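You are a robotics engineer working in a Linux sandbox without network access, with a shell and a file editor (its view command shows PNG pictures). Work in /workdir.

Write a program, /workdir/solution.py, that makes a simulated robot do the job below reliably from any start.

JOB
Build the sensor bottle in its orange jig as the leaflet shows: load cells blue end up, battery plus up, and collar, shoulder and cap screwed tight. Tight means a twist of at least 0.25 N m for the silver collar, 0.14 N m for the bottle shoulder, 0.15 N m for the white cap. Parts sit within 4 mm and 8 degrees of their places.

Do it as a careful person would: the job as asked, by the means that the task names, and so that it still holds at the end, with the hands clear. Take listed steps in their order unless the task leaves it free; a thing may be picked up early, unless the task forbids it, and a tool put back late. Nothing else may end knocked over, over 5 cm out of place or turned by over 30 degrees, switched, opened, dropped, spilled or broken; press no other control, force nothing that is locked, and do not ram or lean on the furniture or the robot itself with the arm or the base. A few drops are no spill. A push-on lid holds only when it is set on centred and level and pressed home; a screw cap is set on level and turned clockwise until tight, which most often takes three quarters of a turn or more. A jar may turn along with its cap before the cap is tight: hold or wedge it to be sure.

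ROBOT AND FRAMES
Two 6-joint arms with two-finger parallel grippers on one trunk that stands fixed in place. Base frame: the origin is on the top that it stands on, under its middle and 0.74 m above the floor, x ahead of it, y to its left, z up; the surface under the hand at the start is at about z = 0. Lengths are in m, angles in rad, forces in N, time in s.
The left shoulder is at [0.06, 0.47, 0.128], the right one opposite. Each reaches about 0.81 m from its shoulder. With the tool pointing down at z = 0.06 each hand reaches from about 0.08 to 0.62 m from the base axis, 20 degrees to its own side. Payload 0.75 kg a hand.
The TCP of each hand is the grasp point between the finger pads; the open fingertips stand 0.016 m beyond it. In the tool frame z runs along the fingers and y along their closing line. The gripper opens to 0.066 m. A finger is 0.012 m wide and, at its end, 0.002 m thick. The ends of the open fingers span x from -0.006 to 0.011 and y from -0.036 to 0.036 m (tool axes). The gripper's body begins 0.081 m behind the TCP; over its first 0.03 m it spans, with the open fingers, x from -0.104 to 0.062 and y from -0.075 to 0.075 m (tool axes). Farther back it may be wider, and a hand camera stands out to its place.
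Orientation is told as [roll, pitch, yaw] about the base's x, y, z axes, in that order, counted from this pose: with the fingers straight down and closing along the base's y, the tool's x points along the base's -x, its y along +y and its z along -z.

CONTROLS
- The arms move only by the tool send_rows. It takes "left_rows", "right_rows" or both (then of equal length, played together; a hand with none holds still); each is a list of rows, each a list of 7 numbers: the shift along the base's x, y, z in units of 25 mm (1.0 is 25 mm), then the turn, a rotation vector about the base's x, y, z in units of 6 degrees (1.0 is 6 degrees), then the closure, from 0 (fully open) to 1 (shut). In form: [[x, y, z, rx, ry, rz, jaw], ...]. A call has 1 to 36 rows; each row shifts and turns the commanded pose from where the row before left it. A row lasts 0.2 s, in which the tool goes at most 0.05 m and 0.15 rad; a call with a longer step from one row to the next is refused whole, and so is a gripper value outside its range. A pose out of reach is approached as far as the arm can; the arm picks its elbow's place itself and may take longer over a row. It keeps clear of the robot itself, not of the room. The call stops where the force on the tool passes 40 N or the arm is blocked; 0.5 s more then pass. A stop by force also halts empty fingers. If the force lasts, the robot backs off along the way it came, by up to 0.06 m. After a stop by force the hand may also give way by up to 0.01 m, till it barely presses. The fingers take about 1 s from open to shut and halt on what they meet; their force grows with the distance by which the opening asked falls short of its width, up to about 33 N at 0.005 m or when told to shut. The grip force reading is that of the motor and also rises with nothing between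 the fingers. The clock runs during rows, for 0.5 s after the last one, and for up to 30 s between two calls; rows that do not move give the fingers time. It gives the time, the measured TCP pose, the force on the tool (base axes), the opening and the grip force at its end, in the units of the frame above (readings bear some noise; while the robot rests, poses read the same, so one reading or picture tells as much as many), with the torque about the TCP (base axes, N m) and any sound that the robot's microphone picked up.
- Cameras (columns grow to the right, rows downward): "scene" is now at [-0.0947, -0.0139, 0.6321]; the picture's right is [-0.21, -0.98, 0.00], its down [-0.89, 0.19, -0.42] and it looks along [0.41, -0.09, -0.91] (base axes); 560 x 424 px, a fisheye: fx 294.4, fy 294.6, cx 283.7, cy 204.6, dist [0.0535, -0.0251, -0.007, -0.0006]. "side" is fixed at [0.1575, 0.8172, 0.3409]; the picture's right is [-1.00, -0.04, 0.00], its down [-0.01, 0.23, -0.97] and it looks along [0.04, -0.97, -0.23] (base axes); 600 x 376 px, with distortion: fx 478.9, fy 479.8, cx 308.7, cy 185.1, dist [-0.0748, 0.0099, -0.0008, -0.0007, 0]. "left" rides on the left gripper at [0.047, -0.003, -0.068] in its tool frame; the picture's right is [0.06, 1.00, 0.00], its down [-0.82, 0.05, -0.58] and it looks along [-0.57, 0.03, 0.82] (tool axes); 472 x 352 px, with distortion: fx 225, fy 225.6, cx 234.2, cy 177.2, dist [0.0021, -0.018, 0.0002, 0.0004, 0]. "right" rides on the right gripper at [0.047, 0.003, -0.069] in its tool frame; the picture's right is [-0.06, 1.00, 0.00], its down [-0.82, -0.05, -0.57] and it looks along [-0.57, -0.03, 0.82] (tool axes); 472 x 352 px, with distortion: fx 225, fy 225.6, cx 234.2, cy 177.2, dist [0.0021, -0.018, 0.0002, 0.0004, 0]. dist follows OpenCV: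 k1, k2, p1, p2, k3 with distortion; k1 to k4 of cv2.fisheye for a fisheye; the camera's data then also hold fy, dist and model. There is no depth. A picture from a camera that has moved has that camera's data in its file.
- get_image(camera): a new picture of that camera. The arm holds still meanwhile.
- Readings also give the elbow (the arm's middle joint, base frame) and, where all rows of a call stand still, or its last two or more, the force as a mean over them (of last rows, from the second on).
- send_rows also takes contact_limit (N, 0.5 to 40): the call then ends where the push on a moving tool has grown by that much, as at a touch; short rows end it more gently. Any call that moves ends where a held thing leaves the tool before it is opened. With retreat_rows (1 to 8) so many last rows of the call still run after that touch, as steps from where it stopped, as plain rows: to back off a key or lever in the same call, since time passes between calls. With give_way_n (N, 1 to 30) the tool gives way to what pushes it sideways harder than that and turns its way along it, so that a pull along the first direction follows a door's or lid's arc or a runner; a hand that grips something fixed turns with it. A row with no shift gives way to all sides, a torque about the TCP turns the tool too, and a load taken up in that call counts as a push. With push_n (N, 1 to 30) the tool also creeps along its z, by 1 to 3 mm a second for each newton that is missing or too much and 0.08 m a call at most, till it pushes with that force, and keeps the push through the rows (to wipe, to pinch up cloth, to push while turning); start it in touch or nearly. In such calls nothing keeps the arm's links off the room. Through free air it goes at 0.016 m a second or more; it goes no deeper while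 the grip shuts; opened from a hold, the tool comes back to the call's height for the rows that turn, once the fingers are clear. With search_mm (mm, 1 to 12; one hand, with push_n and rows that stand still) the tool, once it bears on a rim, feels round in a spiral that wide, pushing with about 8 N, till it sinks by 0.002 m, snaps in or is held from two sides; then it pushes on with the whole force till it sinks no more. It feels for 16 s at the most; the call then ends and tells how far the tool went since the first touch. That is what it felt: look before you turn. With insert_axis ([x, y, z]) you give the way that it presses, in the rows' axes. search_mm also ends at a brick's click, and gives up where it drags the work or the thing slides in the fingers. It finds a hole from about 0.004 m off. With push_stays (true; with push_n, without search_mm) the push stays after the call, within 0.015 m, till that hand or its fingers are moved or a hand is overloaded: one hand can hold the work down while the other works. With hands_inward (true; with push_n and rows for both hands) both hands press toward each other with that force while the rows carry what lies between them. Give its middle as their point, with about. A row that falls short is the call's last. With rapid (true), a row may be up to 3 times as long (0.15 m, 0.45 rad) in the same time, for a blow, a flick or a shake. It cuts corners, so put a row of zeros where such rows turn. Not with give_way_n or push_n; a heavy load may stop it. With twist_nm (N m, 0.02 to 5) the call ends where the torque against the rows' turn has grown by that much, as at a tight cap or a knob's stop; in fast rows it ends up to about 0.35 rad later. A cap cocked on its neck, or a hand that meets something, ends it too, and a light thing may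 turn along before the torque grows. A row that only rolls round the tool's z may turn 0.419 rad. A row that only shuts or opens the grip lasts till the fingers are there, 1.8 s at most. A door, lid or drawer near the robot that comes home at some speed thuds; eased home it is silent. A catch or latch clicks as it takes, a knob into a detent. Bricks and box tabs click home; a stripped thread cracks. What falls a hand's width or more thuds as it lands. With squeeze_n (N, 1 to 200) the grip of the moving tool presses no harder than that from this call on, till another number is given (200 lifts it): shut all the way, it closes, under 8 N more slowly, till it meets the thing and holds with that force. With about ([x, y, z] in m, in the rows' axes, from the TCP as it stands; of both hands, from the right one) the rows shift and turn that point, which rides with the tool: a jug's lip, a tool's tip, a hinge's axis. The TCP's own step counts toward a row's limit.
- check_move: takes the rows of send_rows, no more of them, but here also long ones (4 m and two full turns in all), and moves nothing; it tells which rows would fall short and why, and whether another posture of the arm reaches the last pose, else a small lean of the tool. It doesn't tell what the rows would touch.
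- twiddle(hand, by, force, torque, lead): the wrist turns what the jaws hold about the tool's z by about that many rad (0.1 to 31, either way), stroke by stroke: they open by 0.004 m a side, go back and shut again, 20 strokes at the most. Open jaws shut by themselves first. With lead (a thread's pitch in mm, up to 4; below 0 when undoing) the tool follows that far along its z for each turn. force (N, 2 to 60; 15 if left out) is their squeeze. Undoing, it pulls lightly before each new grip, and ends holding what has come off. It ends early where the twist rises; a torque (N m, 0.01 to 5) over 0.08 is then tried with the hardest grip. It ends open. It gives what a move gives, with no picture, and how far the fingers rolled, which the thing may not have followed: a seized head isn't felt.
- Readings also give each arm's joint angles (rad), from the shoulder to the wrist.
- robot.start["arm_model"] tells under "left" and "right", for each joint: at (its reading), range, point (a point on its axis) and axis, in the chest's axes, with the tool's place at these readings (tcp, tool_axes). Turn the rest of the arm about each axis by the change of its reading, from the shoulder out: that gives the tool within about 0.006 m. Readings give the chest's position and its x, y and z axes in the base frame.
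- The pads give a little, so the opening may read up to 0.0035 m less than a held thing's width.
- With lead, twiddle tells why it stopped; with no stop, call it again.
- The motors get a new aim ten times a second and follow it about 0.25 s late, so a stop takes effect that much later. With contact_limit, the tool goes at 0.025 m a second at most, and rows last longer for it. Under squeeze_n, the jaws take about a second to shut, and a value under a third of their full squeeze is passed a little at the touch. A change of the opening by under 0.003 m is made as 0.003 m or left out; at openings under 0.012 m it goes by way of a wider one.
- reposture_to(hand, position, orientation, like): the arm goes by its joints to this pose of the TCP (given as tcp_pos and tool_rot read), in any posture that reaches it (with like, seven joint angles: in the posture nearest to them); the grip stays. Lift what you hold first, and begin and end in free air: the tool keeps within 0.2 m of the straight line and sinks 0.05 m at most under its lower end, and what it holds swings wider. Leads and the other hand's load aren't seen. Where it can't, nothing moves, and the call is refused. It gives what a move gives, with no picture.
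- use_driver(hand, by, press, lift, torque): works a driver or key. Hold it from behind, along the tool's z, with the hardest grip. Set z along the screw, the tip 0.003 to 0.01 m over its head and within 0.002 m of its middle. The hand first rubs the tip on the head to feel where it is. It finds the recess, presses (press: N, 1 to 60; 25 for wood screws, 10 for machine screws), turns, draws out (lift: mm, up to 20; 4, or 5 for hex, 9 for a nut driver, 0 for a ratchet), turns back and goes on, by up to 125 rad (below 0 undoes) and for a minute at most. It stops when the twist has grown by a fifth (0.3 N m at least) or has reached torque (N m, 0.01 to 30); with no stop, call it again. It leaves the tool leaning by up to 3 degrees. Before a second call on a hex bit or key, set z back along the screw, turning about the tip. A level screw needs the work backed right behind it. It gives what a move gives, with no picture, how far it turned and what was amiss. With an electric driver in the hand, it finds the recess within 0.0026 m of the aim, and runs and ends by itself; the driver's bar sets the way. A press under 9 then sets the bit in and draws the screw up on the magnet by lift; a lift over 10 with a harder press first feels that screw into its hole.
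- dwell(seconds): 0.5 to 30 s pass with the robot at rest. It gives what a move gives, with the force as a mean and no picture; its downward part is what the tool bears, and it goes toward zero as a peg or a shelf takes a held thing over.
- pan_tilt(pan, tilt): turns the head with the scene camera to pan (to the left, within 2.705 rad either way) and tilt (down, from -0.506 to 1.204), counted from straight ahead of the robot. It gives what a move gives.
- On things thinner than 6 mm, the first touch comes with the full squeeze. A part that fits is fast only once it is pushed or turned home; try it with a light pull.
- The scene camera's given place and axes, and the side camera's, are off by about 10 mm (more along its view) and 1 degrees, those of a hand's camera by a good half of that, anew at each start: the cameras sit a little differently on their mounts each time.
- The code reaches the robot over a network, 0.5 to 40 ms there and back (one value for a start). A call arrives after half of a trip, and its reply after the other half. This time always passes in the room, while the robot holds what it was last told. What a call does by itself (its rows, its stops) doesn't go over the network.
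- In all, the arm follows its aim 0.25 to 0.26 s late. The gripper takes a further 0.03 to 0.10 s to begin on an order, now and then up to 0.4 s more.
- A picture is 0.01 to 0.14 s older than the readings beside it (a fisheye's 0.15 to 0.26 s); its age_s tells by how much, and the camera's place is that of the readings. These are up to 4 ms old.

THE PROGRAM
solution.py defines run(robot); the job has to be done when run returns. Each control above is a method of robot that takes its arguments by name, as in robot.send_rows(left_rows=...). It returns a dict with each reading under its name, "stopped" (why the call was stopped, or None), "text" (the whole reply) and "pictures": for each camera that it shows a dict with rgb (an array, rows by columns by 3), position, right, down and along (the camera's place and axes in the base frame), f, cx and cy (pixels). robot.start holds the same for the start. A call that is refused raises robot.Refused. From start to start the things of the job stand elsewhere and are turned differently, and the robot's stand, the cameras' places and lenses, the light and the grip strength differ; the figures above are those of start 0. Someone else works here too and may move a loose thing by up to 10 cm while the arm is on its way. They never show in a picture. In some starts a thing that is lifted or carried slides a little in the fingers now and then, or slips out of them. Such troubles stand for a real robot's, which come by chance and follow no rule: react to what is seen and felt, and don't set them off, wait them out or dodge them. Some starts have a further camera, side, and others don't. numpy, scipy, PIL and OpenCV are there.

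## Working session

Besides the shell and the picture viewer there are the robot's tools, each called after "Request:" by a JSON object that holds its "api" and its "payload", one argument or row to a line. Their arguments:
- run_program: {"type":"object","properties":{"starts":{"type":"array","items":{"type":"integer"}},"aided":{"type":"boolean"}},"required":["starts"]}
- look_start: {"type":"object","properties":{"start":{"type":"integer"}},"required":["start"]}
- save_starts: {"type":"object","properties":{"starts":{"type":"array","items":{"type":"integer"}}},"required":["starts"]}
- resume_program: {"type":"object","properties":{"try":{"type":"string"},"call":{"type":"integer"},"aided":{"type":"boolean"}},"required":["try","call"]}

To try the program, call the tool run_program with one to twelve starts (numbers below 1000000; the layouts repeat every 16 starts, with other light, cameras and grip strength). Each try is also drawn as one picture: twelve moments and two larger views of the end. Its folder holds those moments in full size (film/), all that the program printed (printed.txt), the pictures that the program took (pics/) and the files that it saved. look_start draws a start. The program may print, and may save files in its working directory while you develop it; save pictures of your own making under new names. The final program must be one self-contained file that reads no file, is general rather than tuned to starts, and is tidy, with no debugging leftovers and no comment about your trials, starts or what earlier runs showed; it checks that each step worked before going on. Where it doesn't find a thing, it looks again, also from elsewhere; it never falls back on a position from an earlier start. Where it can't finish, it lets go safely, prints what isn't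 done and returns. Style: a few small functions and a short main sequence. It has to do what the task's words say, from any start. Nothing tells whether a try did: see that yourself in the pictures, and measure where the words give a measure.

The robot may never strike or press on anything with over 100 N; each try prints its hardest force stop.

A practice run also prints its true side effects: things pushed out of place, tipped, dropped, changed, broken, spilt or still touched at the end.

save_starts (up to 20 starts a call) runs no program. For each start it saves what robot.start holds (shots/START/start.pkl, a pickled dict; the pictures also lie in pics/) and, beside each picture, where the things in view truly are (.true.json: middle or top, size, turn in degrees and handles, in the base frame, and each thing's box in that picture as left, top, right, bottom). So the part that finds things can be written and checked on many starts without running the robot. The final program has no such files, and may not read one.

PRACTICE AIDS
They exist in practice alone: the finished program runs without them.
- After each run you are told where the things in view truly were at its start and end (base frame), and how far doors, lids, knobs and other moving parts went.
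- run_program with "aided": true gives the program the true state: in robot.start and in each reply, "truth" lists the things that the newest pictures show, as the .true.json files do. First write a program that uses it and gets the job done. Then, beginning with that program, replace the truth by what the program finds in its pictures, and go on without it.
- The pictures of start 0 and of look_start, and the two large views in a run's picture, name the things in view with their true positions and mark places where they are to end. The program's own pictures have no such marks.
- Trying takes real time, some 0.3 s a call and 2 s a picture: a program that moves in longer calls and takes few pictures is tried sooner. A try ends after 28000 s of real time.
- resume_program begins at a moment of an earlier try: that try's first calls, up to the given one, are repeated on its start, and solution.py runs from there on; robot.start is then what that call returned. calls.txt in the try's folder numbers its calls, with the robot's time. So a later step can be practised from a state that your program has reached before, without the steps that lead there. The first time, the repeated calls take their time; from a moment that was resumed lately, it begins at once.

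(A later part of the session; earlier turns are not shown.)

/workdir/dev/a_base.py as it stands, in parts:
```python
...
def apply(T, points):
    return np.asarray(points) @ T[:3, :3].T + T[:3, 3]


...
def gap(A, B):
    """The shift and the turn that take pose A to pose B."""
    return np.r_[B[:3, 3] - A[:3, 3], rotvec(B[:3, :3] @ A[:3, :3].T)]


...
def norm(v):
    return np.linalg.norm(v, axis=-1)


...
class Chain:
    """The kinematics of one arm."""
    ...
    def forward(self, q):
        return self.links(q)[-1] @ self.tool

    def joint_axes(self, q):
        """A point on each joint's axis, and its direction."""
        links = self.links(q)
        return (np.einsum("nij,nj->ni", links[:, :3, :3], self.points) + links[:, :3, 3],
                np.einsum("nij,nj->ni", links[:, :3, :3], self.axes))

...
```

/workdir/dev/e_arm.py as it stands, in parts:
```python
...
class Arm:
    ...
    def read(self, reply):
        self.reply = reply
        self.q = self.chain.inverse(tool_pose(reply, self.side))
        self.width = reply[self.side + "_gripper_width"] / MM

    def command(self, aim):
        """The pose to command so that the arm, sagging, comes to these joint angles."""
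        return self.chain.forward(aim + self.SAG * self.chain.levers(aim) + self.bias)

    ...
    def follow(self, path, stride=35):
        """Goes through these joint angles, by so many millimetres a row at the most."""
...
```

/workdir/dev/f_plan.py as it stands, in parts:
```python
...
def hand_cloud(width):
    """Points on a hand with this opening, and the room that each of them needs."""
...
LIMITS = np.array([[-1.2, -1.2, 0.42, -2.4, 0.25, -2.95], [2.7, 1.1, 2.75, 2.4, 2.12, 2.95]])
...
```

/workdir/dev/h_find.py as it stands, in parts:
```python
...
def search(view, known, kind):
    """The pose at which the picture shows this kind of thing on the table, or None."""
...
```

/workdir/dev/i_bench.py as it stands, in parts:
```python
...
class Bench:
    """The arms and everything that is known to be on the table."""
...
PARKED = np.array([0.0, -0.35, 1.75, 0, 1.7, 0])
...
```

```bash
cd /workdir/dev; cat b_vis.py c_shapes.py
```

```text
# ---------------------------------------------------------------- fitting models to pictures

COLOURS = {
    "table": (130, 130, 130), "orange": (180, 88, 35), "green": (40, 125, 50),
    "hole": (12, 25, 12), "black": (32, 32, 32), "blue": (50, 85, 165),
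    "white": (195, 192, 185), "brass": (150, 105, 25), "purple": (68, 32, 95),
    "yellow": (190, 150, 30), "teal": (40, 135, 135), "metal": (135, 135, 135),
    "finger": (32, 32, 32), "blind": (32, 32, 32),
}
STUFF = {name: i for i, name in enumerate(COLOURS)}


def tint(rgb):
    """Brightness (as a logarithm) and two hue values that hardly change with the light."""
    rgb = np.asarray(rgb, np.float32)
    r, g, b = rgb[..., 0], rgb[..., 1], rgb[..., 2]
    total = r + g + b + 60
    return np.stack([0.25 * np.log(total), (r - g) / total, (r + g - 2 * b) / total / 1.7], -1)


TINTS = tint(list(COLOURS.values()))


class Mesh:
    """Triangles with a material each, and the edges between them."""

    def __init__(self, faces):
        tris = [(f[0], f[i], f[i + 1], STUFF[m]) for f, m in faces for i in range(1, len(f) - 1)]
        corners = np.array([t[:3] for t in tris], float) * MM
        normals = np.cross(corners[:, 1] - corners[:, 0], corners[:, 2] - corners[:, 0])
        keep = norm(normals) > 1e-12
        self.corners, self.normals = corners[keep], unit(normals[keep] * 1e6)
        self.stuff, self.areas = np.array([t[3] for t in tris])[keep], norm(normals[keep]) / 2
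        sides = {}
        for i, tri in enumerate(np.round(self.corners, 6).tolist()):
            for a, b in ((0, 1), (1, 2), (2, 0)):
                sides.setdefault(tuple(sorted((tuple(tri[a]), tuple(tri[b])))), []).append(i)
        self.edges = np.array(list(sides))
        self.beside = np.array([(f[0], f[-1]) for f in sides.values()])
        a, b = self.beside.T
        self.sharp = ((a == b) | (self.stuff[a] != self.stuff[b])
                      | (np.sum(self.normals[a] * self.normals[b], 1) < 0.8))

    def cloud(self, spacing):
        """Points all over the surface, about so many millimetres apart."""
        return self.samples(int(self.areas.sum() / (spacing * MM) ** 2) + 1)

    def samples(self, count):
        share = np.cumsum(self.areas) / self.areas.sum()
        chosen = np.searchsorted(share, (np.arange(count) + 0.5) / count)
        weights = np.random.default_rng(0).dirichlet([0.7] * 3, count)
        return np.einsum("ij,ijk->ik", weights, self.corners[chosen])


class Body:
    """A mesh at a pose in the camera's frame.  With a covariance, the pose is to be fitted."""

    def __init__(self, mesh, T, cov=None):
        self.mesh, self.T, self.prior, self.cov = mesh, T, T, cov
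        self.match, self.count, self.doubt = 0.0, 0, cov


class View:
    """One picture and its lens."""

    def __init__(self, picture):
        self.rgb = picture["rgb"].astype(np.float32)
        self.focal = np.array([picture["f"], picture["fy"]])
        self.centre = np.array([picture["cx"], picture["cy"]])
        self.dist = np.array(picture["dist"], float)
        self.fisheye = picture["model"] == "fisheye"
        axes = np.array([picture["right"], picture["down"], picture["along"]]).T
        self.T = pose(picture["position"], Rotation.from_matrix(axes).as_matrix())
        pixels = self.rgb[::4, ::4].reshape(-1, 3)
        grey = pixels[(np.ptp(pixels, axis=1) < 0.25 * pixels.max(1)) & (pixels.max(1) > 75)]
        if len(grey) > 200:
            self.rgb *= (135 / np.median(grey, axis=0)).astype(np.float32)
        self.tint = tint(self.rgb)

    def project(self, points):
        """Pixels of points given in the camera's frame."""
        xy = points[..., :2] / np.maximum(points[..., 2:], 1e-3)
        r2 = np.sum(xy ** 2, -1, keepdims=True)
        if self.fisheye:
            r = np.sqrt(r2) + 1e-9
            t = np.arctan(r)
            xy = xy * t * (1 + sum(k * t ** (2 * i + 2) for i, k in enumerate(self.dist))) / r
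        else:
            k1, k2, p1, p2, k3 = self.dist
            r2 = np.minimum(r2, 2.5)
            p = np.array([p2, p1])
            xy = xy * (1 + k1 * r2 + k2 * r2 ** 2 + k3 * r2 ** 3 + 2 * (xy @ p)[..., None]) + r2 * p
        return xy * self.focal + self.centre

    def ray(self, pixels):
        """Directions (z = 1) of pixels in the camera's frame."""
        pixels = np.asarray(pixels, float)
        xy = (pixels - self.centre) / self.focal
        for _ in range(25):
            rays = np.concatenate([xy, np.ones_like(xy[..., :1])], -1)
            xy = xy + (pixels - self.project(rays)) / self.focal
        return rays

    def inside(self, pixels, margin=3):
        size = np.array(self.rgb.shape[1::-1])
        return np.all((pixels > margin) & (pixels < size - 1 - margin), -1)


def first_hits(rays, corners):
    """For each ray (z = 1), the index of the nearest triangle that it meets (or -1), and its depth."""
    a, b, c = corners.transpose(1, 0, 2)
    sides = np.stack([np.cross(b, c), np.cross(c, a), np.cross(a, b)])
    sides /= np.sum(a * sides[0], 1)[:, None] + 1e-30
    flat = corners[..., :2] / np.maximum(corners[..., 2:], 1e-4)
    low, high = flat.min(1), flat.max(1)
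    hits, depths = np.full(len(rays), -1), np.full(len(rays), np.inf)
    for batch in np.array_split(np.argsort(rays[:, 0]), len(rays) // 100 + 1):
        near = np.flatnonzero(np.all((high >= rays[batch, :2].min(0, initial=9))
                                     & (low <= rays[batch, :2].max(0, initial=-9)), 1))
        if len(near):
            weights = sides[:, near] @ rays[batch].T
            nearness = np.where(weights.min(0) >= 0, weights.sum(0), 0)
            hits[batch] = np.where(nearness.max(0) > 0, near[nearness.argmax(0)], -1)
            depths[batch] = 1 / (nearness.max(0) + 1e-9)
    return hits, depths


def outline(view, bodies, spacing=2.5):
    """For each body: points and directions of its visible edges, and the materials beside them."""
    corners = [apply(b.T, b.mesh.corners) for b in bodies]
    front = [np.sum(c[:, 0] * (b.mesh.normals @ b.T[:3, :3].T), 1) < 0 for b, c in zip(bodies, corners)]
    shown = np.flatnonzero(np.concatenate(front))
    scene = np.concatenate(corners)[shown]
    stuff = np.concatenate([b.mesh.stuff for b in bodies])
    result = []
    for body, facing in zip(bodies, front):
        if body.cov is None:
            result.append(None)
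            continue
        f = facing[body.mesh.beside]
        chosen = (f[:, 0] != f[:, 1]) | (body.mesh.sharp & f.any(1))
        ends = body.mesh.edges[chosen]
        pixels = view.project(apply(body.T, ends))
        total = np.r_[0, np.cumsum(np.minimum(norm(pixels[:, 1] - pixels[:, 0]), 400))]
        marks = np.arange(spacing / 2, total[-1], spacing)
        edge = np.searchsorted(total, marks) - 1
        along = ends[edge, 1] - ends[edge, 0]
        points = ends[edge, 0] + along * ((marks - total[edge]) / np.diff(total)[edge])[:, None]
        seen = apply(body.T, points)
        rays = seen / np.maximum(seen[:, 2:], 1e-3)
        keep = (seen[:, 2] > 0.02) & (norm(rays[:, :2]) < 1.6) & view.inside(view.project(seen))
        points, along, rays = points[keep], unit(along[keep]), rays[keep]
        across = unit(np.cross(rays, along @ body.T[:3, :3].T) * [1, 1, 0]) * 2e-4
        hits, depths = first_hits(np.r_[rays - across, rays + across], scene)
        visible = depths.reshape(2, -1).max(0) > seen[keep, 2] - 0.3 * MM
        sides = np.where(hits < 0, STUFF["table"], stuff[shown[hits]]).reshape(2, -1).T
        visible &= np.any(sides != STUFF["finger"], axis=1) & np.all(sides != STUFF["blind"], axis=1)
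        result.append((points[visible], along[visible], sides[visible]))
    return result


def edge_normals(view, T, points, along):
    seen = apply(T, points)
    pixels = view.project(seen)
    tangent = unit(view.project(seen + 1e-4 * along @ T[:3, :3].T) - pixels)
    return seen, pixels, np.c_[-tangent[:, 1], tangent[:, 0]]


def edge_evidence(view, pixels, normals, sides, reach):
    """Along each normal: offsets, the picture's contrast there, and how it suits the materials."""
    offsets = np.arange(-reach - 0.5, reach + 0.6, 0.5)
    line = pixels[:, None] + offsets[:, None] * normals[:, None]
    tangent = np.c_[normals[:, 1], -normals[:, 0]][:, None]
    grids = [(line + k * tangent).astype(np.float32) for k in (-1, 0, 1)]
    rgb = sum(cv2.remap(view.rgb, g, None, cv2.INTER_CUBIC, borderMode=cv2.BORDER_REPLICATE)
              for g in grids) / 3
    contrast = norm(rgb[:, 2:] - rgb[:, :-2])
    tints = tint(np.maximum(rgb, 0))
    wide = np.pad(tints, ((0, 0), (1, 1), (0, 0)), "edge")
    change = wide[:, 4:] - wide[:, :-4]
    expected = TINTS[sides[:, 1]] - TINTS[sides[:, 0]]
    size = norm(expected)[:, None]
    known = np.sum(change * expected[:, None], 2) / (size + 1e-6)
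    suits = np.clip(known / (0.3 * size + 0.01), 0, 1) * np.clip(known / (norm(change) + 1e-6), 0, 1)
    shading = np.abs(change[..., 0])
    blind = 0.5 * np.clip(shading / 0.06, 0, 1) * (shading / (norm(change) + 1e-6)) ** 4
    return offsets[1:-1], contrast, np.where(size > 0.07, suits, blind)


def pose_slopes(view, T, seen, pixels, normals):
    """How far each edge moves along its normal for a shift and turn of the body."""
    shift = np.stack([np.sum((view.project(seen + 1e-5 * e) - pixels) * normals, 1) / 1e-5
                      for e in np.eye(3)], 1)
    return np.c_[shift, np.cross(seen - T[:3, 3], shift)]


def slide_into_place(view, body, edges, reach):
    """Coarse fit: the shift across the picture, then each other likely change, that suits best."""
    def score(shifts):
        index = np.clip(np.round((shifts - offsets[0]) * 2).astype(int), 0, len(offsets) - 1)
        return suits[np.arange(len(points)), index].mean(1)

    points, along, sides = (e[::1 + len(e) // 400] for e in edges)
    seen, pixels, normals = edge_normals(view, body.T, points, along)
    offsets, _, suits = edge_evidence(view, pixels, normals, sides, int(reach * 1.5))
    suits = cv2.blur(cv2.dilate(suits.astype(np.float32), np.ones((1, 3))), (5, 1))
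    grid = np.mgrid[-reach:reach + 1, -reach:reach + 1].reshape(2, -1).T
    shift = grid[np.argmax(score(grid @ normals.T) * (1 - 0.15 * (norm(grid) / reach) ** 2))]
    slopes = pose_slopes(view, body.T, seen, pixels, normals)
    lhs = slopes.T @ slopes / len(points) * 4 + np.linalg.inv(body.cov)
    step = np.linalg.solve(lhs, slopes.T @ (normals @ shift) / len(points) * 4)
    root = np.linalg.cholesky(body.cov)
    for mode in np.linalg.svd(slopes @ root, full_matrices=False)[2] @ root.T:
        sizes = np.linspace(-1, 1, 31) * min(3, reach / np.abs(slopes @ mode).max())
        step += mode * sizes[np.argmax(score((step + sizes[:, None] * mode) @ slopes.T) - 0.002 * sizes ** 2)]
    body.T = moved(body.T, step)


def nearest_edges(view, pixels, normals, sides, reach):
    """The offset of the best edge near each point, and how far it is to be trusted."""
    offsets, contrast, suits = edge_evidence(view, pixels, normals, sides, int(reach + 1))
    mid = contrast[:, 1:-1]
    peak = (mid >= contrast[:, :-2]) & (mid > contrast[:, 2:])
    worth = peak * suits[:, 1:-1] * np.clip(mid / 14, 0, 1)
    best = (worth * np.exp(-0.5 * (offsets[1:-1] / (0.7 * reach)) ** 2)).argmax(1)
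    rows = np.arange(len(best))
    a, b, c = (contrast[rows, best + k] for k in range(3))
    fine = np.clip(0.25 * (a - c) / (a - 2 * b + c - 1e-6), -0.25, 0.25)
    return offsets[best + 1] + fine, worth[rows, best]


def refine(view, body, edges, reach):
    """One round of the fine fit.  All edges between the same two materials may be a little off alike."""
    points, along, sides = edges
    seen, pixels, normals = edge_normals(view, body.T, points, along)
    found, worth = nearest_edges(view, pixels, normals, sides, reach)
    pairs = sides.min(1) * len(STUFF) + sides.max(1)
    blur = (pairs[:, None] == np.unique(pairs)) * np.sign(sides[:, :1] - sides[:, 1:]) * 0.2
    slopes = np.c_[pose_slopes(view, body.T, seen, pixels, normals), blur]
    stiff, (back, step) = np.eye(slopes.shape[1]), np.zeros((2, slopes.shape[1]))
    stiff[:6, :6], back[:6] = np.linalg.inv(body.cov), gap(body.T, body.prior)
    for width in (1.5 * reach, reach, 0.7 * reach, 0.7 * reach):
        weight = worth * np.clip(1 - ((found - slopes @ step) / width) ** 2, 0, 1) ** 2
        lhs = slopes.T * weight @ slopes + stiff
        step = np.linalg.solve(lhs, slopes.T @ (weight * found) + stiff @ back)
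    body.T = moved(body.T, step[:6])
    clear = norm(TINTS[sides[:, 1]] - TINTS[sides[:, 0]]) > 0.07
    clear = clear if clear.sum() > 0.25 * len(clear) else ~clear
    good = (np.abs(found - slopes @ step) < 1.0) & (worth > 0.15)
    body.match, body.count, body.doubt = good[clear].mean(), int(good.sum()), np.linalg.inv(lhs)[:6, :6]


def fit(view, bodies, reach=12):
    """Fits the poses of all bodies that have a covariance; the others only hide things."""
    for stage in ((0,), (5, 4, 3), (2.5, 2, 1.5), (1.5, 1.5))[0 if reach else 1:]:
        for body, edges in zip(bodies, outline(view, bodies)):
            if edges is None or len(edges[0]) < 12:
                continue
            for width in stage:
                refine(view, body, edges, width) if width else slide_into_place(view, body, edges, reach)


def best_fit(view, mesh, guesses, cov, reach, others=()):
    """Fits the mesh from each of these poses.  Returns the body that suits the picture best."""
    bodies = [Body(mesh, T, cov) for T in guesses]
    for body in bodies:
        fit(view, [body, *others], reach)
    best = max(bodies, key=lambda body: body.match)
    fit(view, [best, *others], 4)
    return best


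# ---------------------------------------------------------------- shapes (in millimetres)

def lathe(profile, stuff, at=(0, 0), steps=48):
    """Faces of a turned shape.  The profile's (radius, height) points run up its outside."""
    angles = np.linspace(0, 2 * np.pi, steps + 1)
    rings = [np.c_[at[0] + r * np.cos(angles), at[1] + r * np.sin(angles), np.full(steps + 1, z)]
             for r, z in profile]
    stuff = [stuff] * len(profile) if isinstance(stuff, str) else stuff
    return [([a[i], a[i + 1], b[i + 1], b[i]], m)
            for a, b, m in zip(rings, rings[1:], stuff) for i in range(steps)]


def loft(lower, upper, stuff):
    """Faces of the solid between two convex outlines, both anticlockwise from above."""
    n = len(lower)
    walls = [[lower[i], lower[(i + 1) % n], upper[(i + 1) % n], upper[i]] for i in range(n)]
    return [(face, stuff) for face in walls + [lower[::-1], upper]]


def rectangle(x, y, z, length, width):
    return [(x + a * length / 2, y + b * width / 2, z) for a, b in ((-1, -1), (1, -1), (1, 1), (-1, 1))]


def block(x, y, length, width, bottom, top, stuff):
    return loft(rectangle(x, y, bottom, length, width), rectangle(x, y, top, length, width), stuff)


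def placed(faces, T):
    return [(apply(T, face), stuff) for face, stuff in faces]


def finger_section(width, z):
    """A finger's outline at this depth of the tool's frame."""
    x0, x1, y0, y1 = np.array([-1.6, 8.4, -0.1, 1.4]) + np.array([-15.8, 8.1, 4.4, 18.9]) * (16 - z) / 42
    return rectangle((x0 + x1) / 2, (width + y0 + y1) / 2, z, x1 - x0, y1 - y0)


def finger_faces(width):
    return mirrored(loft(finger_section(width, -26), finger_section(width, 16), "finger"))


def knuckle_faces(width):
    """Roughly what else of the hand blocks its camera's view."""
    root = loft(finger_section(width, -44), finger_section(width, -26), "blind")
    return mirrored(root + block(0, width / 2 + 21, 44, 28, -62, -39.5, "blind"))


def mirrored(faces):
    return faces + [([(x, -y, z) for x, y, z in face[::-1]], stuff) for face, stuff in faces]


def pad_faces():
    """A curved black shell on a white spine, whose foot is the tab that goes into the slot."""
    def arc(radius, angle, z):
        return radius * np.cos(angle) - PAD_RADIUS, radius * np.sin(angle), z
    angles, faces = np.linspace(-40, 40, 11) * DEG, block(0, 0, 3.5, 16, 0, 90.05, "white")
    for a, b in zip(angles, angles[1:]):
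        stave = loft(*([arc(26.9, a, z), arc(31, a, z), arc(31, b, z), arc(26.9, b, z)]
                       for z in (14.8, 90)), "black")
        faces += [stave[i] for i in (1, 3, 4, 5) + (0,) * bool(a == angles[0]) + (2,) * bool(b == angles[-1])]
    return faces


def slot_faces(cell, pad, top):
    """The openings for a cell and a pad at these points."""
    return [(rectangle(*cell, top + 0.02, 8.8, 12.8), "hole"), (rectangle(*pad, top + 0.02, 4.3, 16.8), "hole")]


def frame_faces():
    """The green base with its eight slots, and the tube."""
    faces = lathe([(0, 17.5), (31, 17.5), (31, BASE_TOP), (0, BASE_TOP)], "green")
    faces += lathe([(10.5, BASE_TOP), (10.5, TUBE_TOP), (7.4, TUBE_TOP), (7.4, 100), (0, 100)],
                   ["metal", "metal", "hole", "hole"])
    slots = slot_faces((CELL_RADIUS, 0), (PAD_RADIUS, 0), BASE_TOP)
    return faces + [face for turn in QUARTERS for face in placed(slots, turn)]


def rack_faces():
    faces = block(0, 0, 115.7, 229.5, 0, 6, "white")
    for y in RACK_ROWS:
        faces += block(-30, y, 16.8, 20.8, 6, 18.3, "white") + block(28.3, y, 18.5, 30.8, 6, 18.3, "white")
        faces += slot_faces((-30, y), (28.3, y), 18.3)
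    return faces


BASE_TOP, TUBE_TOP, CELL_RADIUS, PAD_RADIUS = 42, 126, 16.65, 25.3
RACK_ROWS = (-82.5, -27.5, 27.5, 82.5)
QUARTERS = [pose(turn=Z * k * 90 * DEG) for k in range(4)]
SHAPES = {
    "jig": block(0, 0, 100.3, 100.3, 0, 5, "orange"),
    "frame": frame_faces(),
    "rack": rack_faces(),
    "stand": block(0, 0, 44, 44, 0, 5, "white") + lathe([(12.2, 5), (12.2, 25), (8.7, 25), (8.7, 5)], "white"),
    "weight": lathe([(0, 0), (7, 0), (7, 111), (0, 111)], "brass"),
    "cell": block(0, 0, 8, 12, 0, 54.4, "metal") + block(0, 0, 8, 12, 54.4, 64, "blue"),
    "pad": pad_faces(),
    "collar": lathe([(0, 0), (30.8, 0), (30.8, 5), (25, 5), (25, 29), (22.7, 29), (22.7, 24), (0, 24)],
                    "metal"),
    "board": lathe([(0, 0), (22.3, 0), (22.3, 1.8), (15.3, 1.8), (15.3, 13), (12.7, 13), (12.7, 2), (0, 2)],
                   "purple"),
    "battery": lathe([(0, 0), (12.1, 0), (12.1, 21), (9.7, 21), (0, 21)], ["yellow"] * 3 + ["metal"]),
    "shoulder": lathe([(0, 25), (28, 25), (28, 0), (30.8, 0), (30.8, 29.5), (17.4, 58.2), (12.9, 58.2),
                       (12.9, 79), (0, 79)], "green"),
    "ring": lathe([(14.3, 0), (21.2, 0), (21.2, 8.5), (14.3, 8.5), (14.3, 0)], "teal"),
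    "cap": lathe([(0, 0), (16.8, 0), (16.8, 16.7), (0, 16.7)], "white"),
}
```

```bash
cd /workdir/runs; sed -n '/^ 9[0-3][0-9] /p' 043_start37/log.txt | grep -v "   step" | cut -c1-260 | head -50; sed -n '912,930p' 043_start37/calls.txt | cut -c1-250
```

```text
 903 PECK battery height -0.3 [[ 0.1  0.7 -0.3] mm [ 2.4 -1.2 -0.4] deg] [2.7, 6.8, 13.3]
 904 line_up board [[-1.4 -1.  -0.2] mm [ 0.1  0.  -0. ] deg] battery [[-0.6 -0.6  0.3] mm [-2.  2.  0.] deg] 0.89/75 0.99/100
 904 BOTTOM [[-0.2  0.5  0. ] mm [ 0.3  0.7 -0.3] deg]
 911 spot battery [[-1.2 -2.2  0.7] mm [-1.7  1.7  0.6] deg] 0.99/93
 911 PLACED battery [[-1.2 -2.2  0.7] mm [-1.7  1.7  0.6] deg] [([0.254, -0.071, 0.153], -16.0, 0)] [([0.255, -0.07, 0.066], -90.0, 0)]
 911 === checkpoint battery real 1127 s
 915 overview [[-4.7 -1.7 -9.3] mm [-0.1  0.5 -0.4] deg] 0.76/489
 915 search ring 5.25 [ 179.4 -356.4   -0. ] 1.00/43
 915 search cap 2.39 [ 145.7 -212.4   -0. ] 0.62/21
 915 search shoulder 5.46 [ 241.8 -197.1   37.9] 1.00/61
 915 plan shoulder 4.41 right w26 t74 -> [380 -80] up
 918 spot shoulder [[-2.8 -2.6  1. ] mm [ 0.3 -0.3 -0.2] deg] 0.97/155
 919 EXTRA send_rows right hand out of reach, approached as far as the arm can row 4 (row 4: the arm would meet the robot's body; short by 0.007 m and 0.0 rad)
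 920 EXTRA send_rows right hand out of reach, approached as far as the arm can row 1 (row 1: the arm would meet the robot's body; short by 0.006 m and 0.0 rad)
 921 EXTRA send_rows right hand out of reach, approached as far as the arm can row 1 (row 1: the arm would meet the robot's body; short by 0.007 m and 0.017 rad)
 922 EXTRA send_rows right hand out of reach, approached as far as the arm can row 1 (row 1: the arm would meet the robot's body; short by 0.007 m and 0.017 rad)
 923 spot shoulder [[0.6 0.1 1. ] mm [ 0.7 -0.3 -0.1] deg] 0.92/156
 924 EXTRA send_rows right hand out of reach, approached as far as the arm can row 1 (row 1: the arm would meet the robot's body; short by 0.01 m and 0.035 rad)
 925 EXTRA send_rows right hand out of reach, approached as far as the arm can row 1 (row 1: the arm would meet the robot's body; short by 0.009 m and 0.035 rad)
 925 lowered [[ -1.   12.7 -42. ] mm [ 0.7 -0.2  0.2] deg]
 926 gripped 0.00
 926 SETBACK the fingers do not hold the shoulder [([0.231, -0.233, 0.025], -130.0, 109)]
 936 overview [[-4.6 -1.7 -9.3] mm [-0.1  0.5 -0.4] deg] 0.76/497
 936 search ring 5.28 [ 179.5 -356.3   -0. ] 1.00/44
 936 search cap 2.39 [ 145.9 -212.4   -0. ] 0.62/21
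 936 search shoulder 5.57 [ 241.9 -197.2   37.9] 1.00/63
 936 plan shoulder 4.59 right w26 t82 -> [380 -80] up
 939 spot shoulder [[-2.7 -1.9 -0.2] mm [-0.4  0.2  0.4] deg] 0.89/94
912 1084.2 s send_rows
913 1085.2 s pan_tilt
914 1086.2 s dwell
915 1086.2 s get_image
916 1104.0 s send_rows
917 1109.8 s send_rows
918 1109.8 s get_image
919 1111.2 s send_rows
920 1112.0 s send_rows
921 1112.7 s send_rows
922 1113.4 s send_rows
923 1113.4 s get_image
924 1114.2 s send_rows
925 1115.0 s send_rows
926 1116.7 s send_rows
927 1118.4 s send_rows
928 1119.7 s send_rows
929 1121.5 s send_rows
930 1122.6 s send_rows
```

```bash
cd /workdir/runs; sed -n '/^ 9[3-9][0-9] /p;/^1[0-9][0-9][0-9] /p' 043_start37/log.txt | grep -v "   step" | cut -c1-200 | sed -n '6,40p'; echo; grep -n "EXTRA" 043_start36/log.txt | cut -c1-220; grep -h "meet the robot" */log.txt | wc -l; grep -l "meet the robot" */log.txt
```

```text
 939 spot shoulder [[-2.7 -1.9 -0.2] mm [-0.4  0.2  0.4] deg] 0.89/94
 940 EXTRA send_rows right hand out of reach, approached as far as the arm can row 9 (row 9: the arm would meet the robot's body; short by 0.005 m and 0.017 rad)
 941 EXTRA send_rows right hand out of reach, approached as far as the arm can row 1 (row 1: the arm would meet the robot's body; short by 0.007 m and 0.0 rad)
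 942 EXTRA send_rows right hand out of reach, approached as far as the arm can row 1 (row 1: the arm would meet the robot's body; short by 0.007 m and 0.0 rad)
 943 EXTRA send_rows right hand out of reach, approached as far as the arm can row 1 (row 1: the arm would meet the robot's body; short by 0.007 m and 0.0 rad)
 944 spot shoulder [[ 0.7 -1.2  1.2] mm [-0.3  0.3 -0.4] deg] 0.80/110
 945 EXTRA send_rows right hand out of reach, approached as far as the arm can row 1 (row 1: the arm would meet the robot's body; short by 0.017 m and 0.017 rad)
 946 EXTRA send_rows right hand out of reach, approached as far as the arm can row 1 (row 1: the arm would meet the robot's body; short by 0.017 m and 0.017 rad)
 947 EXTRA send_rows right hand out of reach, approached as far as the arm can row 1 (row 1: the arm would meet the robot's body; short by 0.017 m and 0.017 rad)
 947 lowered [[ 24.1  35.  -21. ] mm [3.  3.2 2.3] deg]
 948 gripped 0.00
 948 SETBACK the fingers do not hold the shoulder [([0.231, -0.233, 0.025], -130.0, 109)]
 949 SETBACK a move was refused: row 1 steps farther than a row can; nothing moved [([0.231, -0.233, 0.025], -130.0, 109)]
 949 SETBACK a move was refused: row 1 steps farther than a row can; nothing moved [([0.231, -0.233, 0.025], -130.0, 109)]
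 949 SETBACK a move was refused: row 1 steps farther than a row can; nothing moved [([0.231, -0.233, 0.025], -130.0, 109)]
 949 SETBACK a move was refused: row 1 steps farther than a row can; nothing moved [([0.231, -0.233, 0.025], -130.0, 109)]
 949 SETBACK a move was refused: row 1 steps farther than a row can; nothing moved [([0.231, -0.233, 0.025], -130.0, 109)]
 949 SETBACK a move was refused: row 1 steps farther than a row can; nothing moved [([0.231, -0.233, 0.025], -130.0, 109)]
 949 GAVE UP a move was refused: row 1 steps farther than a row can; nothing moved

859:1154 EXTRA send_rows right hand out of reach, approached as far as the arm can row 6 (row 6: the arm would meet the robot's body; short by 0.006 m and 0.0 rad)
861:1157 EXTRA send_rows right hand out of reach, approached as far as the arm can row 1 (row 1: the arm would meet the robot's body; short by 0.006 m and 0.0 rad)
863:1158 EXTRA send_rows right hand out of reach, approached as far as the arm can row 1 (row 1: the arm would meet the robot's body; short by 0.006 m and 0.0 rad)
976:1290 EXTRA send_rows right hand out of reach, approached as far as the arm can row 3 (row 3: the arm would meet the robot's body; short by 0.004 m and 0.0 rad)
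977:1291 EXTRA send_rows right hand out of reach, approached as far as the arm can row 1 (row 1: the arm would meet the robot's body; short by 0.005 m and 0.0 rad)
978:1292 EXTRA send_rows right hand out of reach, approached as far as the arm can row 1 (row 1: the arm would meet the robot's body; short by 0.005 m and 0.017 rad)
979:1293 EXTRA send_rows right hand out of reach, approached as far as the arm can row 1 (row 1: the arm would meet the robot's body; short by 0.006 m and 0.017 rad)
981:1295 EXTRA send_rows right hand out of reach, approached as far as the arm can row 1 (row 1: the arm would meet the robot's body; short by 0.013 m and 0.07 rad)
983:1296 EXTRA send_rows right hand out of reach, approached as far as the arm can row 1 (row 1: the arm would meet the robot's body; short by 0.012 m and 0.07 rad)
993:1305 EXTRA send_rows right hand out of reach, approached as far as the arm can row 25 (row 25: the arm would meet the robot's body; short by 0.006 m and 0.07 rad)
995:1307 EXTRA send_rows right hand out of reach, approached as far as the arm can row 2 (row 2: the arm would meet the robot's body; short by 0.004 m and 0.017 rad)
996:1308 EXTRA send_rows right hand out of reach, approached as far as the arm can row 1 (row 1: the arm would meet the robot's body; short by 0.004 m and 0.017 rad)
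997:1309 EXTRA send_rows right hand out of reach, approached as far as the arm can row 1 (row 1: the arm would meet the robot's body; short by 0.005 m and 0.017 rad)
998:1310 EXTRA send_rows right hand out of reach, approached as far as the arm can row 1 (row 1: the arm would meet the robot's body; short by 0.006 m and 0.017 rad)
1001:1312 EXTRA send_rows right hand out of reach, approached as far as the arm can row 2 (row 2: the arm would meet the robot's body; short by 0.017 m and 0.052 rad)
1007:1322 EXTRA send_rows right hand out of reach, approached as far as the arm can row 22 (row 22: the arm would meet the robot's body; short by 0.014 m and 0.087 rad)
1015:1334 EXTRA send_rows right hand out of reach, approached as far as the arm can row 23 (row 23: the arm would meet the robot's body; short by 0.011 m and 0.087 rad)
30
043_start36/log.txt
043_start37/log.txt
```

View /workdir/runs/043_start37/film.png

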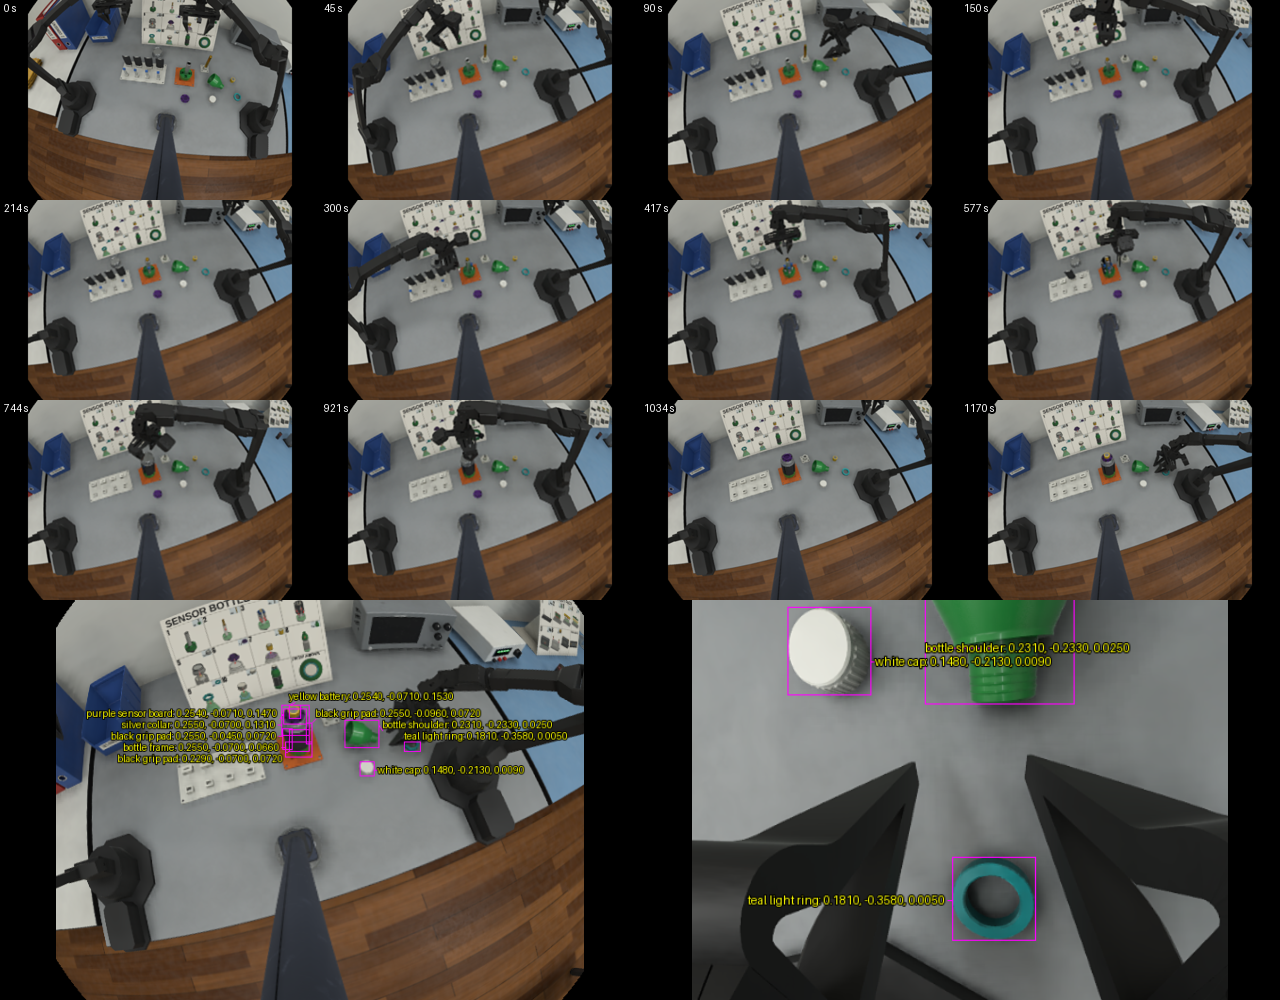

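```bash
cd /workdir/dev; cat build.sh; cat > t10.py <<'EOF'


def run(robot):
    bench = Bench(robot)
    for arm in bench.arms:
        arm.follow([np.r_[arm.q[0], PARKED[1:]], PARKED])
    rng, out = np.random.default_rng(1), []
    for arm in bench.arms[::-1]:
        n = 0
        while n < (700 if arm.side == "right" else 300):
            q = rng.uniform(LIMITS[0], LIMITS[1] + [0, 0, 0.2, 0, 0, 0])
            if arm.side == "left": q[0] = rng.uniform(-2.4, 1.2)
            T = arm.chain.forward(q)
            r = norm((T[:3, 3] - arm.chain.shoulder)[:2])
            if not (0.0 < T[2, 3] < 0.25 and T[2, 2] < 0.2 and r < 0.36 and T[0, 3] > -0.1):
                continue
            n += 1
            aims = np.linspace(arm.q + arm.lead, q, 31)
            poses = [arm.command(aims[0])] + [arm.chain.forward(a) for a in aims[1:]]
            rows = [[*(gap(a, b) / arm.ROW), 0] for a, b in zip(poses, poses[1:])]
            try:
                r = robot.check_move(**{arm.side + "_rows": rows})
                out.append((arm.side, aims, r["text"]))
            except robot.Refused as e:
                out.append((arm.side, aims, "REFUSED " + str(e)))
    pickle.dump(out, open("checks.pkl", "wb"))
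    print(out[0][2], out[1][2], out[2][2], sep="\n")
EOF
./build.sh z_debug.py t10.py; python - <<'EOF'
import pickle,numpy as np
np.set_printoptions(precision=3,suppress=True)
s=pickle.load(open('/workdir/shots/0/start.pkl','rb'))
for side in ('left','right'):
    m=s['arm_model'][side]; print(side, np.array(m['range']).tolist(), m['at']); print(np.array(m['point']), np.array(m['axis']))
EOF
```

```text
#!/bin/bash
# build.sh [extra files]
cd /workdir/dev; cat [a-k]_*.py "$@" > /workdir/solution.py
python -m py_compile /workdir/solution.py
left [[-3.05433, 3.05433], [-1.81514, 1.22173], [0.0, 0.0], [0.03491, 3.10669], [-3.05433, 3.05433], [-1.8326, 2.19911], [-3.05433, 3.05433]] [0.70668, 0.12008, 0.0, 1.39504, -0.00105, 1.64585, 0.7025]
[[ 0.06   0.47  -0.048]
 [ 0.06   0.47   0.   ]
 [ 0.06   0.47   0.   ]
 [ 0.132  0.408  0.291]
 [ 0.284  0.279  0.302]
 [ 0.36   0.214  0.307]
 [ 0.359  0.215  0.203]] [[ 0.     0.    -1.   ]
 [ 0.649  0.76   0.   ]
 [ 0.     0.     0.   ]
 [ 0.649  0.76   0.   ]
 [-0.759  0.648 -0.056]
 [ 0.649  0.761  0.001]
 [ 0.014 -0.013  1.   ]]
right [[-3.05433, 3.05433], [-1.81514, 1.22173], [0.0, 0.0], [0.03491, 3.10669], [-3.05433, 3.05433], [-1.8326, 2.19911], [-3.05433, 3.05433]] [0.96744, 0.6744, 0.0, 0.52779, 0.00157, 1.96315, 0.9608]
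[[ 0.06  -0.47  -0.048]
 [ 0.06  -0.47   0.   ]
 [ 0.06  -0.47   0.   ]
 [ 0.193 -0.277  0.197]
 [ 0.299 -0.124  0.269]
 [ 0.351 -0.047  0.305]
 [ 0.35  -0.049  0.201]] [[ 0.     0.     1.   ]
 [-0.823  0.567  0.   ]
 [ 0.     0.     0.   ]
 [-0.823  0.567  0.   ]
 [ 0.529  0.768  0.36 ]
 [-0.824  0.567  0.002]
 [-0.015 -0.019 -1.   ]]
```

Request:
{"api": "run_program", "payload": {
  "starts": [37]
}}

```text
start 37: the program ran to its end; ended at 25 s after 1002 calls; force stops 0; side effects: none; picture: runs/044_start37/film.png
truly, at the start (base frame, m): load cell middle [0.225, 0.227, 0.038], turned 0.0 degrees; black grip pad middle [0.281, 0.227, 0.051], turned 180.0 degrees; load cell middle [0.225, 0.172, 0.038], turned 0.0 degrees; black grip pad middle [0.281, 0.172, 0.051], turned 180.0 degrees; load cell middle [0.225, 0.117, 0.038], turned 0.0 degrees; black grip pad middle [0.281, 0.117, 0.051], turned 180.0 degrees; load cell middle [0.225, 0.062, 0.038], turned 0.0 degrees; black grip pad middle [0.281, 0.062, 0.051], turned 180.0 degrees; brass weight middle [0.32, -0.175, 0.062], turned -90.0 degrees; purple sensor board middle [0.137, -0.079, 0.007], turned -81.0 degrees; yellow battery middle [0.273, -0.333, 0.011], turned -31.0 degrees; teal light ring middle [0.181, -0.358, 0.005], turned -13.0 degrees; silver collar middle [0.381, 0.089, 0.015], turned -173.0 degrees; bottle shoulder middle [0.233, -0.234, 0.025], turned -112.0 degrees; white cap middle [0.148, -0.213, 0.009], turned 43.0 degrees; bottle frame middle [0.255, -0.07, 0.066], turned -90.0 degrees
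truly, at the end (base frame, m): load cell middle [0.225, 0.227, 0.038], turned 0.0 degrees; black grip pad middle [0.281, 0.227, 0.051], turned 180.0 degrees; load cell middle [0.225, 0.172, 0.038], turned 0.0 degrees; black grip pad middle [0.281, 0.172, 0.051], turned 180.0 degrees; load cell middle [0.225, 0.117, 0.038], turned 0.0 degrees; black grip pad middle [0.281, 0.117, 0.051], turned 180.0 degrees; load cell middle [0.225, 0.062, 0.038], turned 0.0 degrees; black grip pad middle [0.281, 0.062, 0.051], turned 180.0 degrees; brass weight middle [0.32, -0.175, 0.062], turned -90.0 degrees; purple sensor board middle [0.137, -0.079, 0.007], turned -81.0 degrees; yellow battery middle [0.273, -0.333, 0.011], turned -31.0 degrees; teal light ring middle [0.181, -0.358, 0.005], turned -13.0 degrees; silver collar middle [0.381, 0.089, 0.015], turned -173.0 degrees; bottle shoulder middle [0.233, -0.234, 0.025], turned -112.0 degrees; white cap middle [0.148, -0.213, 0.009], turned 43.0 degrees; oscilloscope scale knob middle [0.509, -0.595, 0.115], turned to 0.0 degrees (shut 0.0, open 270.0)
truly, parts that move: oscilloscope scale knob turns from 0 (shut) to 270 (open) degrees: 0 at the start, 0 to 0 on the way, 0 at the end
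every row is in reach
every row is in reach
every row is in reach
```

```bash
cd /workdir/dev; cat > /tmp/an.py <<'EOF'
import pickle,re,numpy as np,collections
exec(open('/workdir/dev/a_base.py').read())
np.set_printoptions(precision=2,suppress=True,linewidth=200)
out=pickle.load(open('/workdir/runs/044_start37/checks.pkl','rb'))
print(collections.Counter((s,re.sub(r'[\d.]+','N',t)[:110]) for s,a,t in out).most_common(12))
for s,a,t in [o for o in out if 'body' in o[2]][:3]: print(t)
EOF
python /tmp/an.py
```

```text
[(('right', 'every row is in reach'), 500), (('left', 'every row is in reach'), 206), (('right', "right hand would fall short: row N, N, N (row N: the arm would meet the robot's body; short by N m and N rad; "), 23), (('right', "right hand would fall short: row N, N, N, N, N, N (row N: the arm would meet the robot's body; short by N m an"), 22), (('right', "right hand would fall short: row N (row N: the arm would meet the robot's body; short by N m and N rad; no cle"), 20), (('right', "right hand would fall short: row N, N, N, N, N, N, N (row N: the arm would meet the robot's body; short by N m"), 19), (('right', "right hand would fall short: row N, N, N, N, N (row N: the arm would meet the robot's body; short by N m and N"), 18), (('right', "right hand would fall short: row N, N, N, N (row N: the arm would meet the robot's body; short by N m and N ra"), 15), (('right', "right hand would fall short: row N, N, N, N, N, N, N, N, N, N (row N: the arm would meet the robot's body; sho"), 15), (('right', "right hand would fall short: row N, N (row N: the arm would meet the robot's body; short by N m and N rad; no "), 14), (('right', "right hand would fall short: row N, N, N, N, N, N, N, N, N (row N: the arm would meet the robot's body; short "), 12), (('right',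 "right hand would fall short: row N, N, N, N, N, N, N, N, N, N, N, N (row N: the arm would meet the robot's bod"), 12)]
right hand would fall short: row 26, 27, 28, 29, 30 (row 26: the arm would meet the robot's body; short by 0.003 m and 0.052 rad; no clear posture reaches the last pose from here; it does with the tool turned by [-0.244, 0.0, -0.454] rad about the base axes)
right hand would fall short: row 22, 23, 24, 25, 26, 27, 28, 29, 30 (row 22: the arm would meet the robot's body; short by 0.008 m and 0.122 rad; no clear posture reaches the last pose from here)
right hand would fall short: row 17, 18, 19, 20, 21, 22, 23, 24, 25, 26, 27, 28, 29, 30 (row 17: the arm would meet the robot's body; short by 0.004 m and 0.017 rad; no clear posture reaches the last pose from here)
```

```bash
cd /workdir/dev; cat off.py | head -30; cat > /tmp/an.py <<'EOF'
exec(open('/workdir/dev/off.py').read())
import re
np.set_printoptions(precision=2,suppress=True,linewidth=200)
out=pickle.load(open('/workdir/runs/044_start37/checks.pkl','rb'))
s=pickle.load(open('/workdir/shots/5/start.pkl','rb'))
ch={side:Chain(s,side) for side in('left','right')}
rows=[]
for side,a,t in out:
    m=re.search(r"\(row (\d+): ([^;]*);",t)
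    if m and 'body' in m[2]:
        i=int(m[1]); rows.append((side,1,(a[i]+a[i-1])/2))
    elif m: print(t[:200])
    else: rows.append((side,0,a[-1]))
pickle.dump(rows,open('/tmp/selfrows.pkl','wb'))
import matplotlib
EOF
python /tmp/an.py 2>&1 | tail -5
```

```text
import glob,os,json,sys
os.makedirs('/tmp/off',exist_ok=True); os.chdir('/tmp/off')
for f in sorted(glob.glob('/workdir/dev/[a-k]_*.py'))+['/workdir/dev/z_debug.py']: exec(compile(open(f).read(),f,'exec'))
_t=open('/workdir/dev/tools.py').read()
exec(_t[_t.index('def draw('):_t.index('def shape_slopes')]); exec(_t[_t.index('def shape_slopes'):])
def log(*a): print(*[fmt(x) for x in a])
class Fake:
    Refused=Exception
    def __init__(s,n): s.start=pickle.load(open(f'/workdir/shots/{n}/start.pkl','rb'))
def pic_at(run, call):
    """picture of that call"""
    calls=[l.split() for l in open(f'/workdir/runs/{run}/calls.txt') if l[0].isdigit()]
    k=sum(1 for c in calls if c[-1]=='get_image' and int(c[0])<=call)
    return k
def look_at(bench, path):
    p=loadpic(path); side=os.path.basename(path).split('_')[1][:-4]
    arm=[a for a in bench.arms if a.side==side][0]
    view=View(p); arm.q=arm.chain.inverse(view.T@inv(arm.told_mount))
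    view.T=arm.calibration.camera(arm.q)[0]
    return arm,view
def pics_of(run):
    calls=[l.split() for l in open(f'/workdir/runs/{run}/calls.txt') if l[0].isdigit()]
    cs=[int(c[0]) for c in calls if c[-1]=='get_image']
    fs=[f for f in sorted(glob.glob(f'/workdir/runs/{run}/pics/*.png'),key=lambda f:int(os.path.basename(f).split('_')[0])) if not os.path.basename(f).startswith('000')]
    return dict(zip(cs,fs))
def states_of(run):
    return sorted(glob.glob(f'/workdir/runs/{run}/state_*.pkl'),key=lambda f:int(f.split('_')[-1][:-4]))
Traceback (most recent call last):
  File "/tmp/an.py", line 15, in <module>
    import matplotlib
ModuleNotFoundError: No module named 'matplotlib'
```

```bash
cd /workdir/dev; cat > /tmp/an2.py <<'EOF'
exec(open('/workdir/dev/off.py').read())
np.set_printoptions(precision=2,suppress=True,linewidth=200)
rows=pickle.load(open('/tmp/selfrows.pkl','rb'))
s=pickle.load(open('/workdir/shots/5/start.pkl','rb'))
ch={side:Chain(s,side) for side in('left','right')}
def segd(p,a,b):
    t=np.clip((p-a)@(b-a)/((b-a)@(b-a)),0,1); return norm(p-a-t[:,None]*(b-a))
F=[]
pts,need=hand_cloud(66)
for side,bad,q in rows:
    c=ch[side]; T=c.forward(q); P=c.joint_axes(q)[0]; H=apply(T,pts)
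    sh=c.shoulder; foot=sh*[1,1,0]
    F.append([bad,segd(H,foot,sh).min(),segd(H,sh,P[2]).min(),segd(P[4:5],foot,sh)[0],segd(T[None,:3,3],foot,sh)[0],segd(H,P[2],P[3]).min(),norm(P[4]-sh),*q, *(T[:3,3]-foot), P[4][2]])
F=np.array(F); np.save('/tmp/F.npy',F)
names='hand-base hand-upper wrist-base tcp-base hand-fore wrist-sh q0 q1 q2 q3 q4 q5 x y z wz'.split()
for i,n in enumerate(names):
    print(n,'bad',np.percentile(F[F[:,0]==1,i+1],[0,5,25,50,75,95,100]),'ok',np.percentile(F[F[:,0]==0,i+1],[0,5,25,50,75,95,100]))
def plot(i,j):
    im=np.full((400,500,3),255,np.uint8); x,y=F[:,i+1],F[:,j+1]
    for f,a,b in zip(F[:,0],x,y):
        cv2.circle(im,(int(20+460*(a-x.min())/np.ptp(x)),int(380-360*(b-y.min())/np.ptp(y))),2,(0,0,255) if f else (0,160,0),-1)
    cv2.putText(im,'x %s %.2f..%.2f y %s %.2f..%.2f'%(names[i],x.min(),x.max(),names[j],y.min(),y.max()),(5,14),0,0.45,(0,0,0))
    return im
cv2.imwrite('/tmp/p.png',np.vstack([np.hstack([plot(0,1),plot(0,8)]),np.hstack([plot(7,8),plot(2,3)])]))
EOF
python /tmp/an2.py
```

```text
hand-base bad [0.03 0.04 0.06 0.08 0.11 0.12 0.3 ] ok [0.05 0.07 0.1  0.14 0.2  0.27 0.33]
hand-upper bad [0.02 0.04 0.05 0.08 0.11 0.13 0.19] ok [0.03 0.06 0.09 0.13 0.17 0.21 0.25]
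wrist-base bad [0.12 0.15 0.19 0.24 0.26 0.3  0.49] ok [0.12 0.13 0.2  0.25 0.32 0.43 0.5 ]
tcp-base bad [0.06 0.07 0.11 0.14 0.17 0.23 0.32] ok [0.07 0.13 0.21 0.26 0.3  0.35 0.36]
hand-fore bad [0.03 0.03 0.04 0.05 0.05 0.06 0.06] ok [0.   0.03 0.04 0.04 0.05 0.06 0.06]
wrist-sh bad [0.13 0.16 0.19 0.24 0.26 0.3  0.49] ok [0.12 0.13 0.2  0.25 0.33 0.43 0.5 ]
q0 bad [-2.22 -1.17 -0.44  0.27  1.08  2.02  2.64] ok [-2.39 -1.62 -0.6   0.2   1.02  2.13  2.7 ]
q1 bad [-1.18 -0.95 -0.51 -0.15  0.21  0.52  0.94] ok [-1.19 -1.02 -0.58 -0.2   0.2   0.65  0.92]
q2 bad [1.48 2.31 2.44 2.53 2.69 2.82 2.91] ok [1.38 1.75 2.2  2.47 2.68 2.89 2.95]
q3 bad [-1.91 -1.08 -0.5  -0.06  0.35  0.99  2.15] ok [-2.39 -1.77 -0.78  0.06  0.85  1.75  2.39]
q4 bad [0.35 0.83 1.38 1.58 1.78 1.97 2.09] ok [0.26 0.41 0.96 1.41 1.75 2.02 2.12]
q5 bad [-2.87 -2.26 -1.28  0.11  1.14  2.23  2.57] ok [-2.94 -2.64 -1.48  0.07  1.56  2.6   2.95]
x bad [-0.14 -0.08  0.02  0.07  0.12  0.18  0.26] ok [-0.16 -0.11  0.02  0.13  0.23  0.3   0.35]
y bad [-0.27 -0.15 -0.04  0.06  0.12  0.17  0.32] ok [-0.34 -0.24 -0.09  0.09  0.21  0.31  0.36]
z bad [-0.06  0.01  0.05  0.09  0.14  0.18  0.22] ok [0.   0.02 0.08 0.14 0.19 0.23 0.25]
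wz bad [-0.02  0.06  0.15  0.21  0.26  0.32  0.37] ok [-0.03  0.07  0.17  0.24  0.3   0.38  0.44]
```

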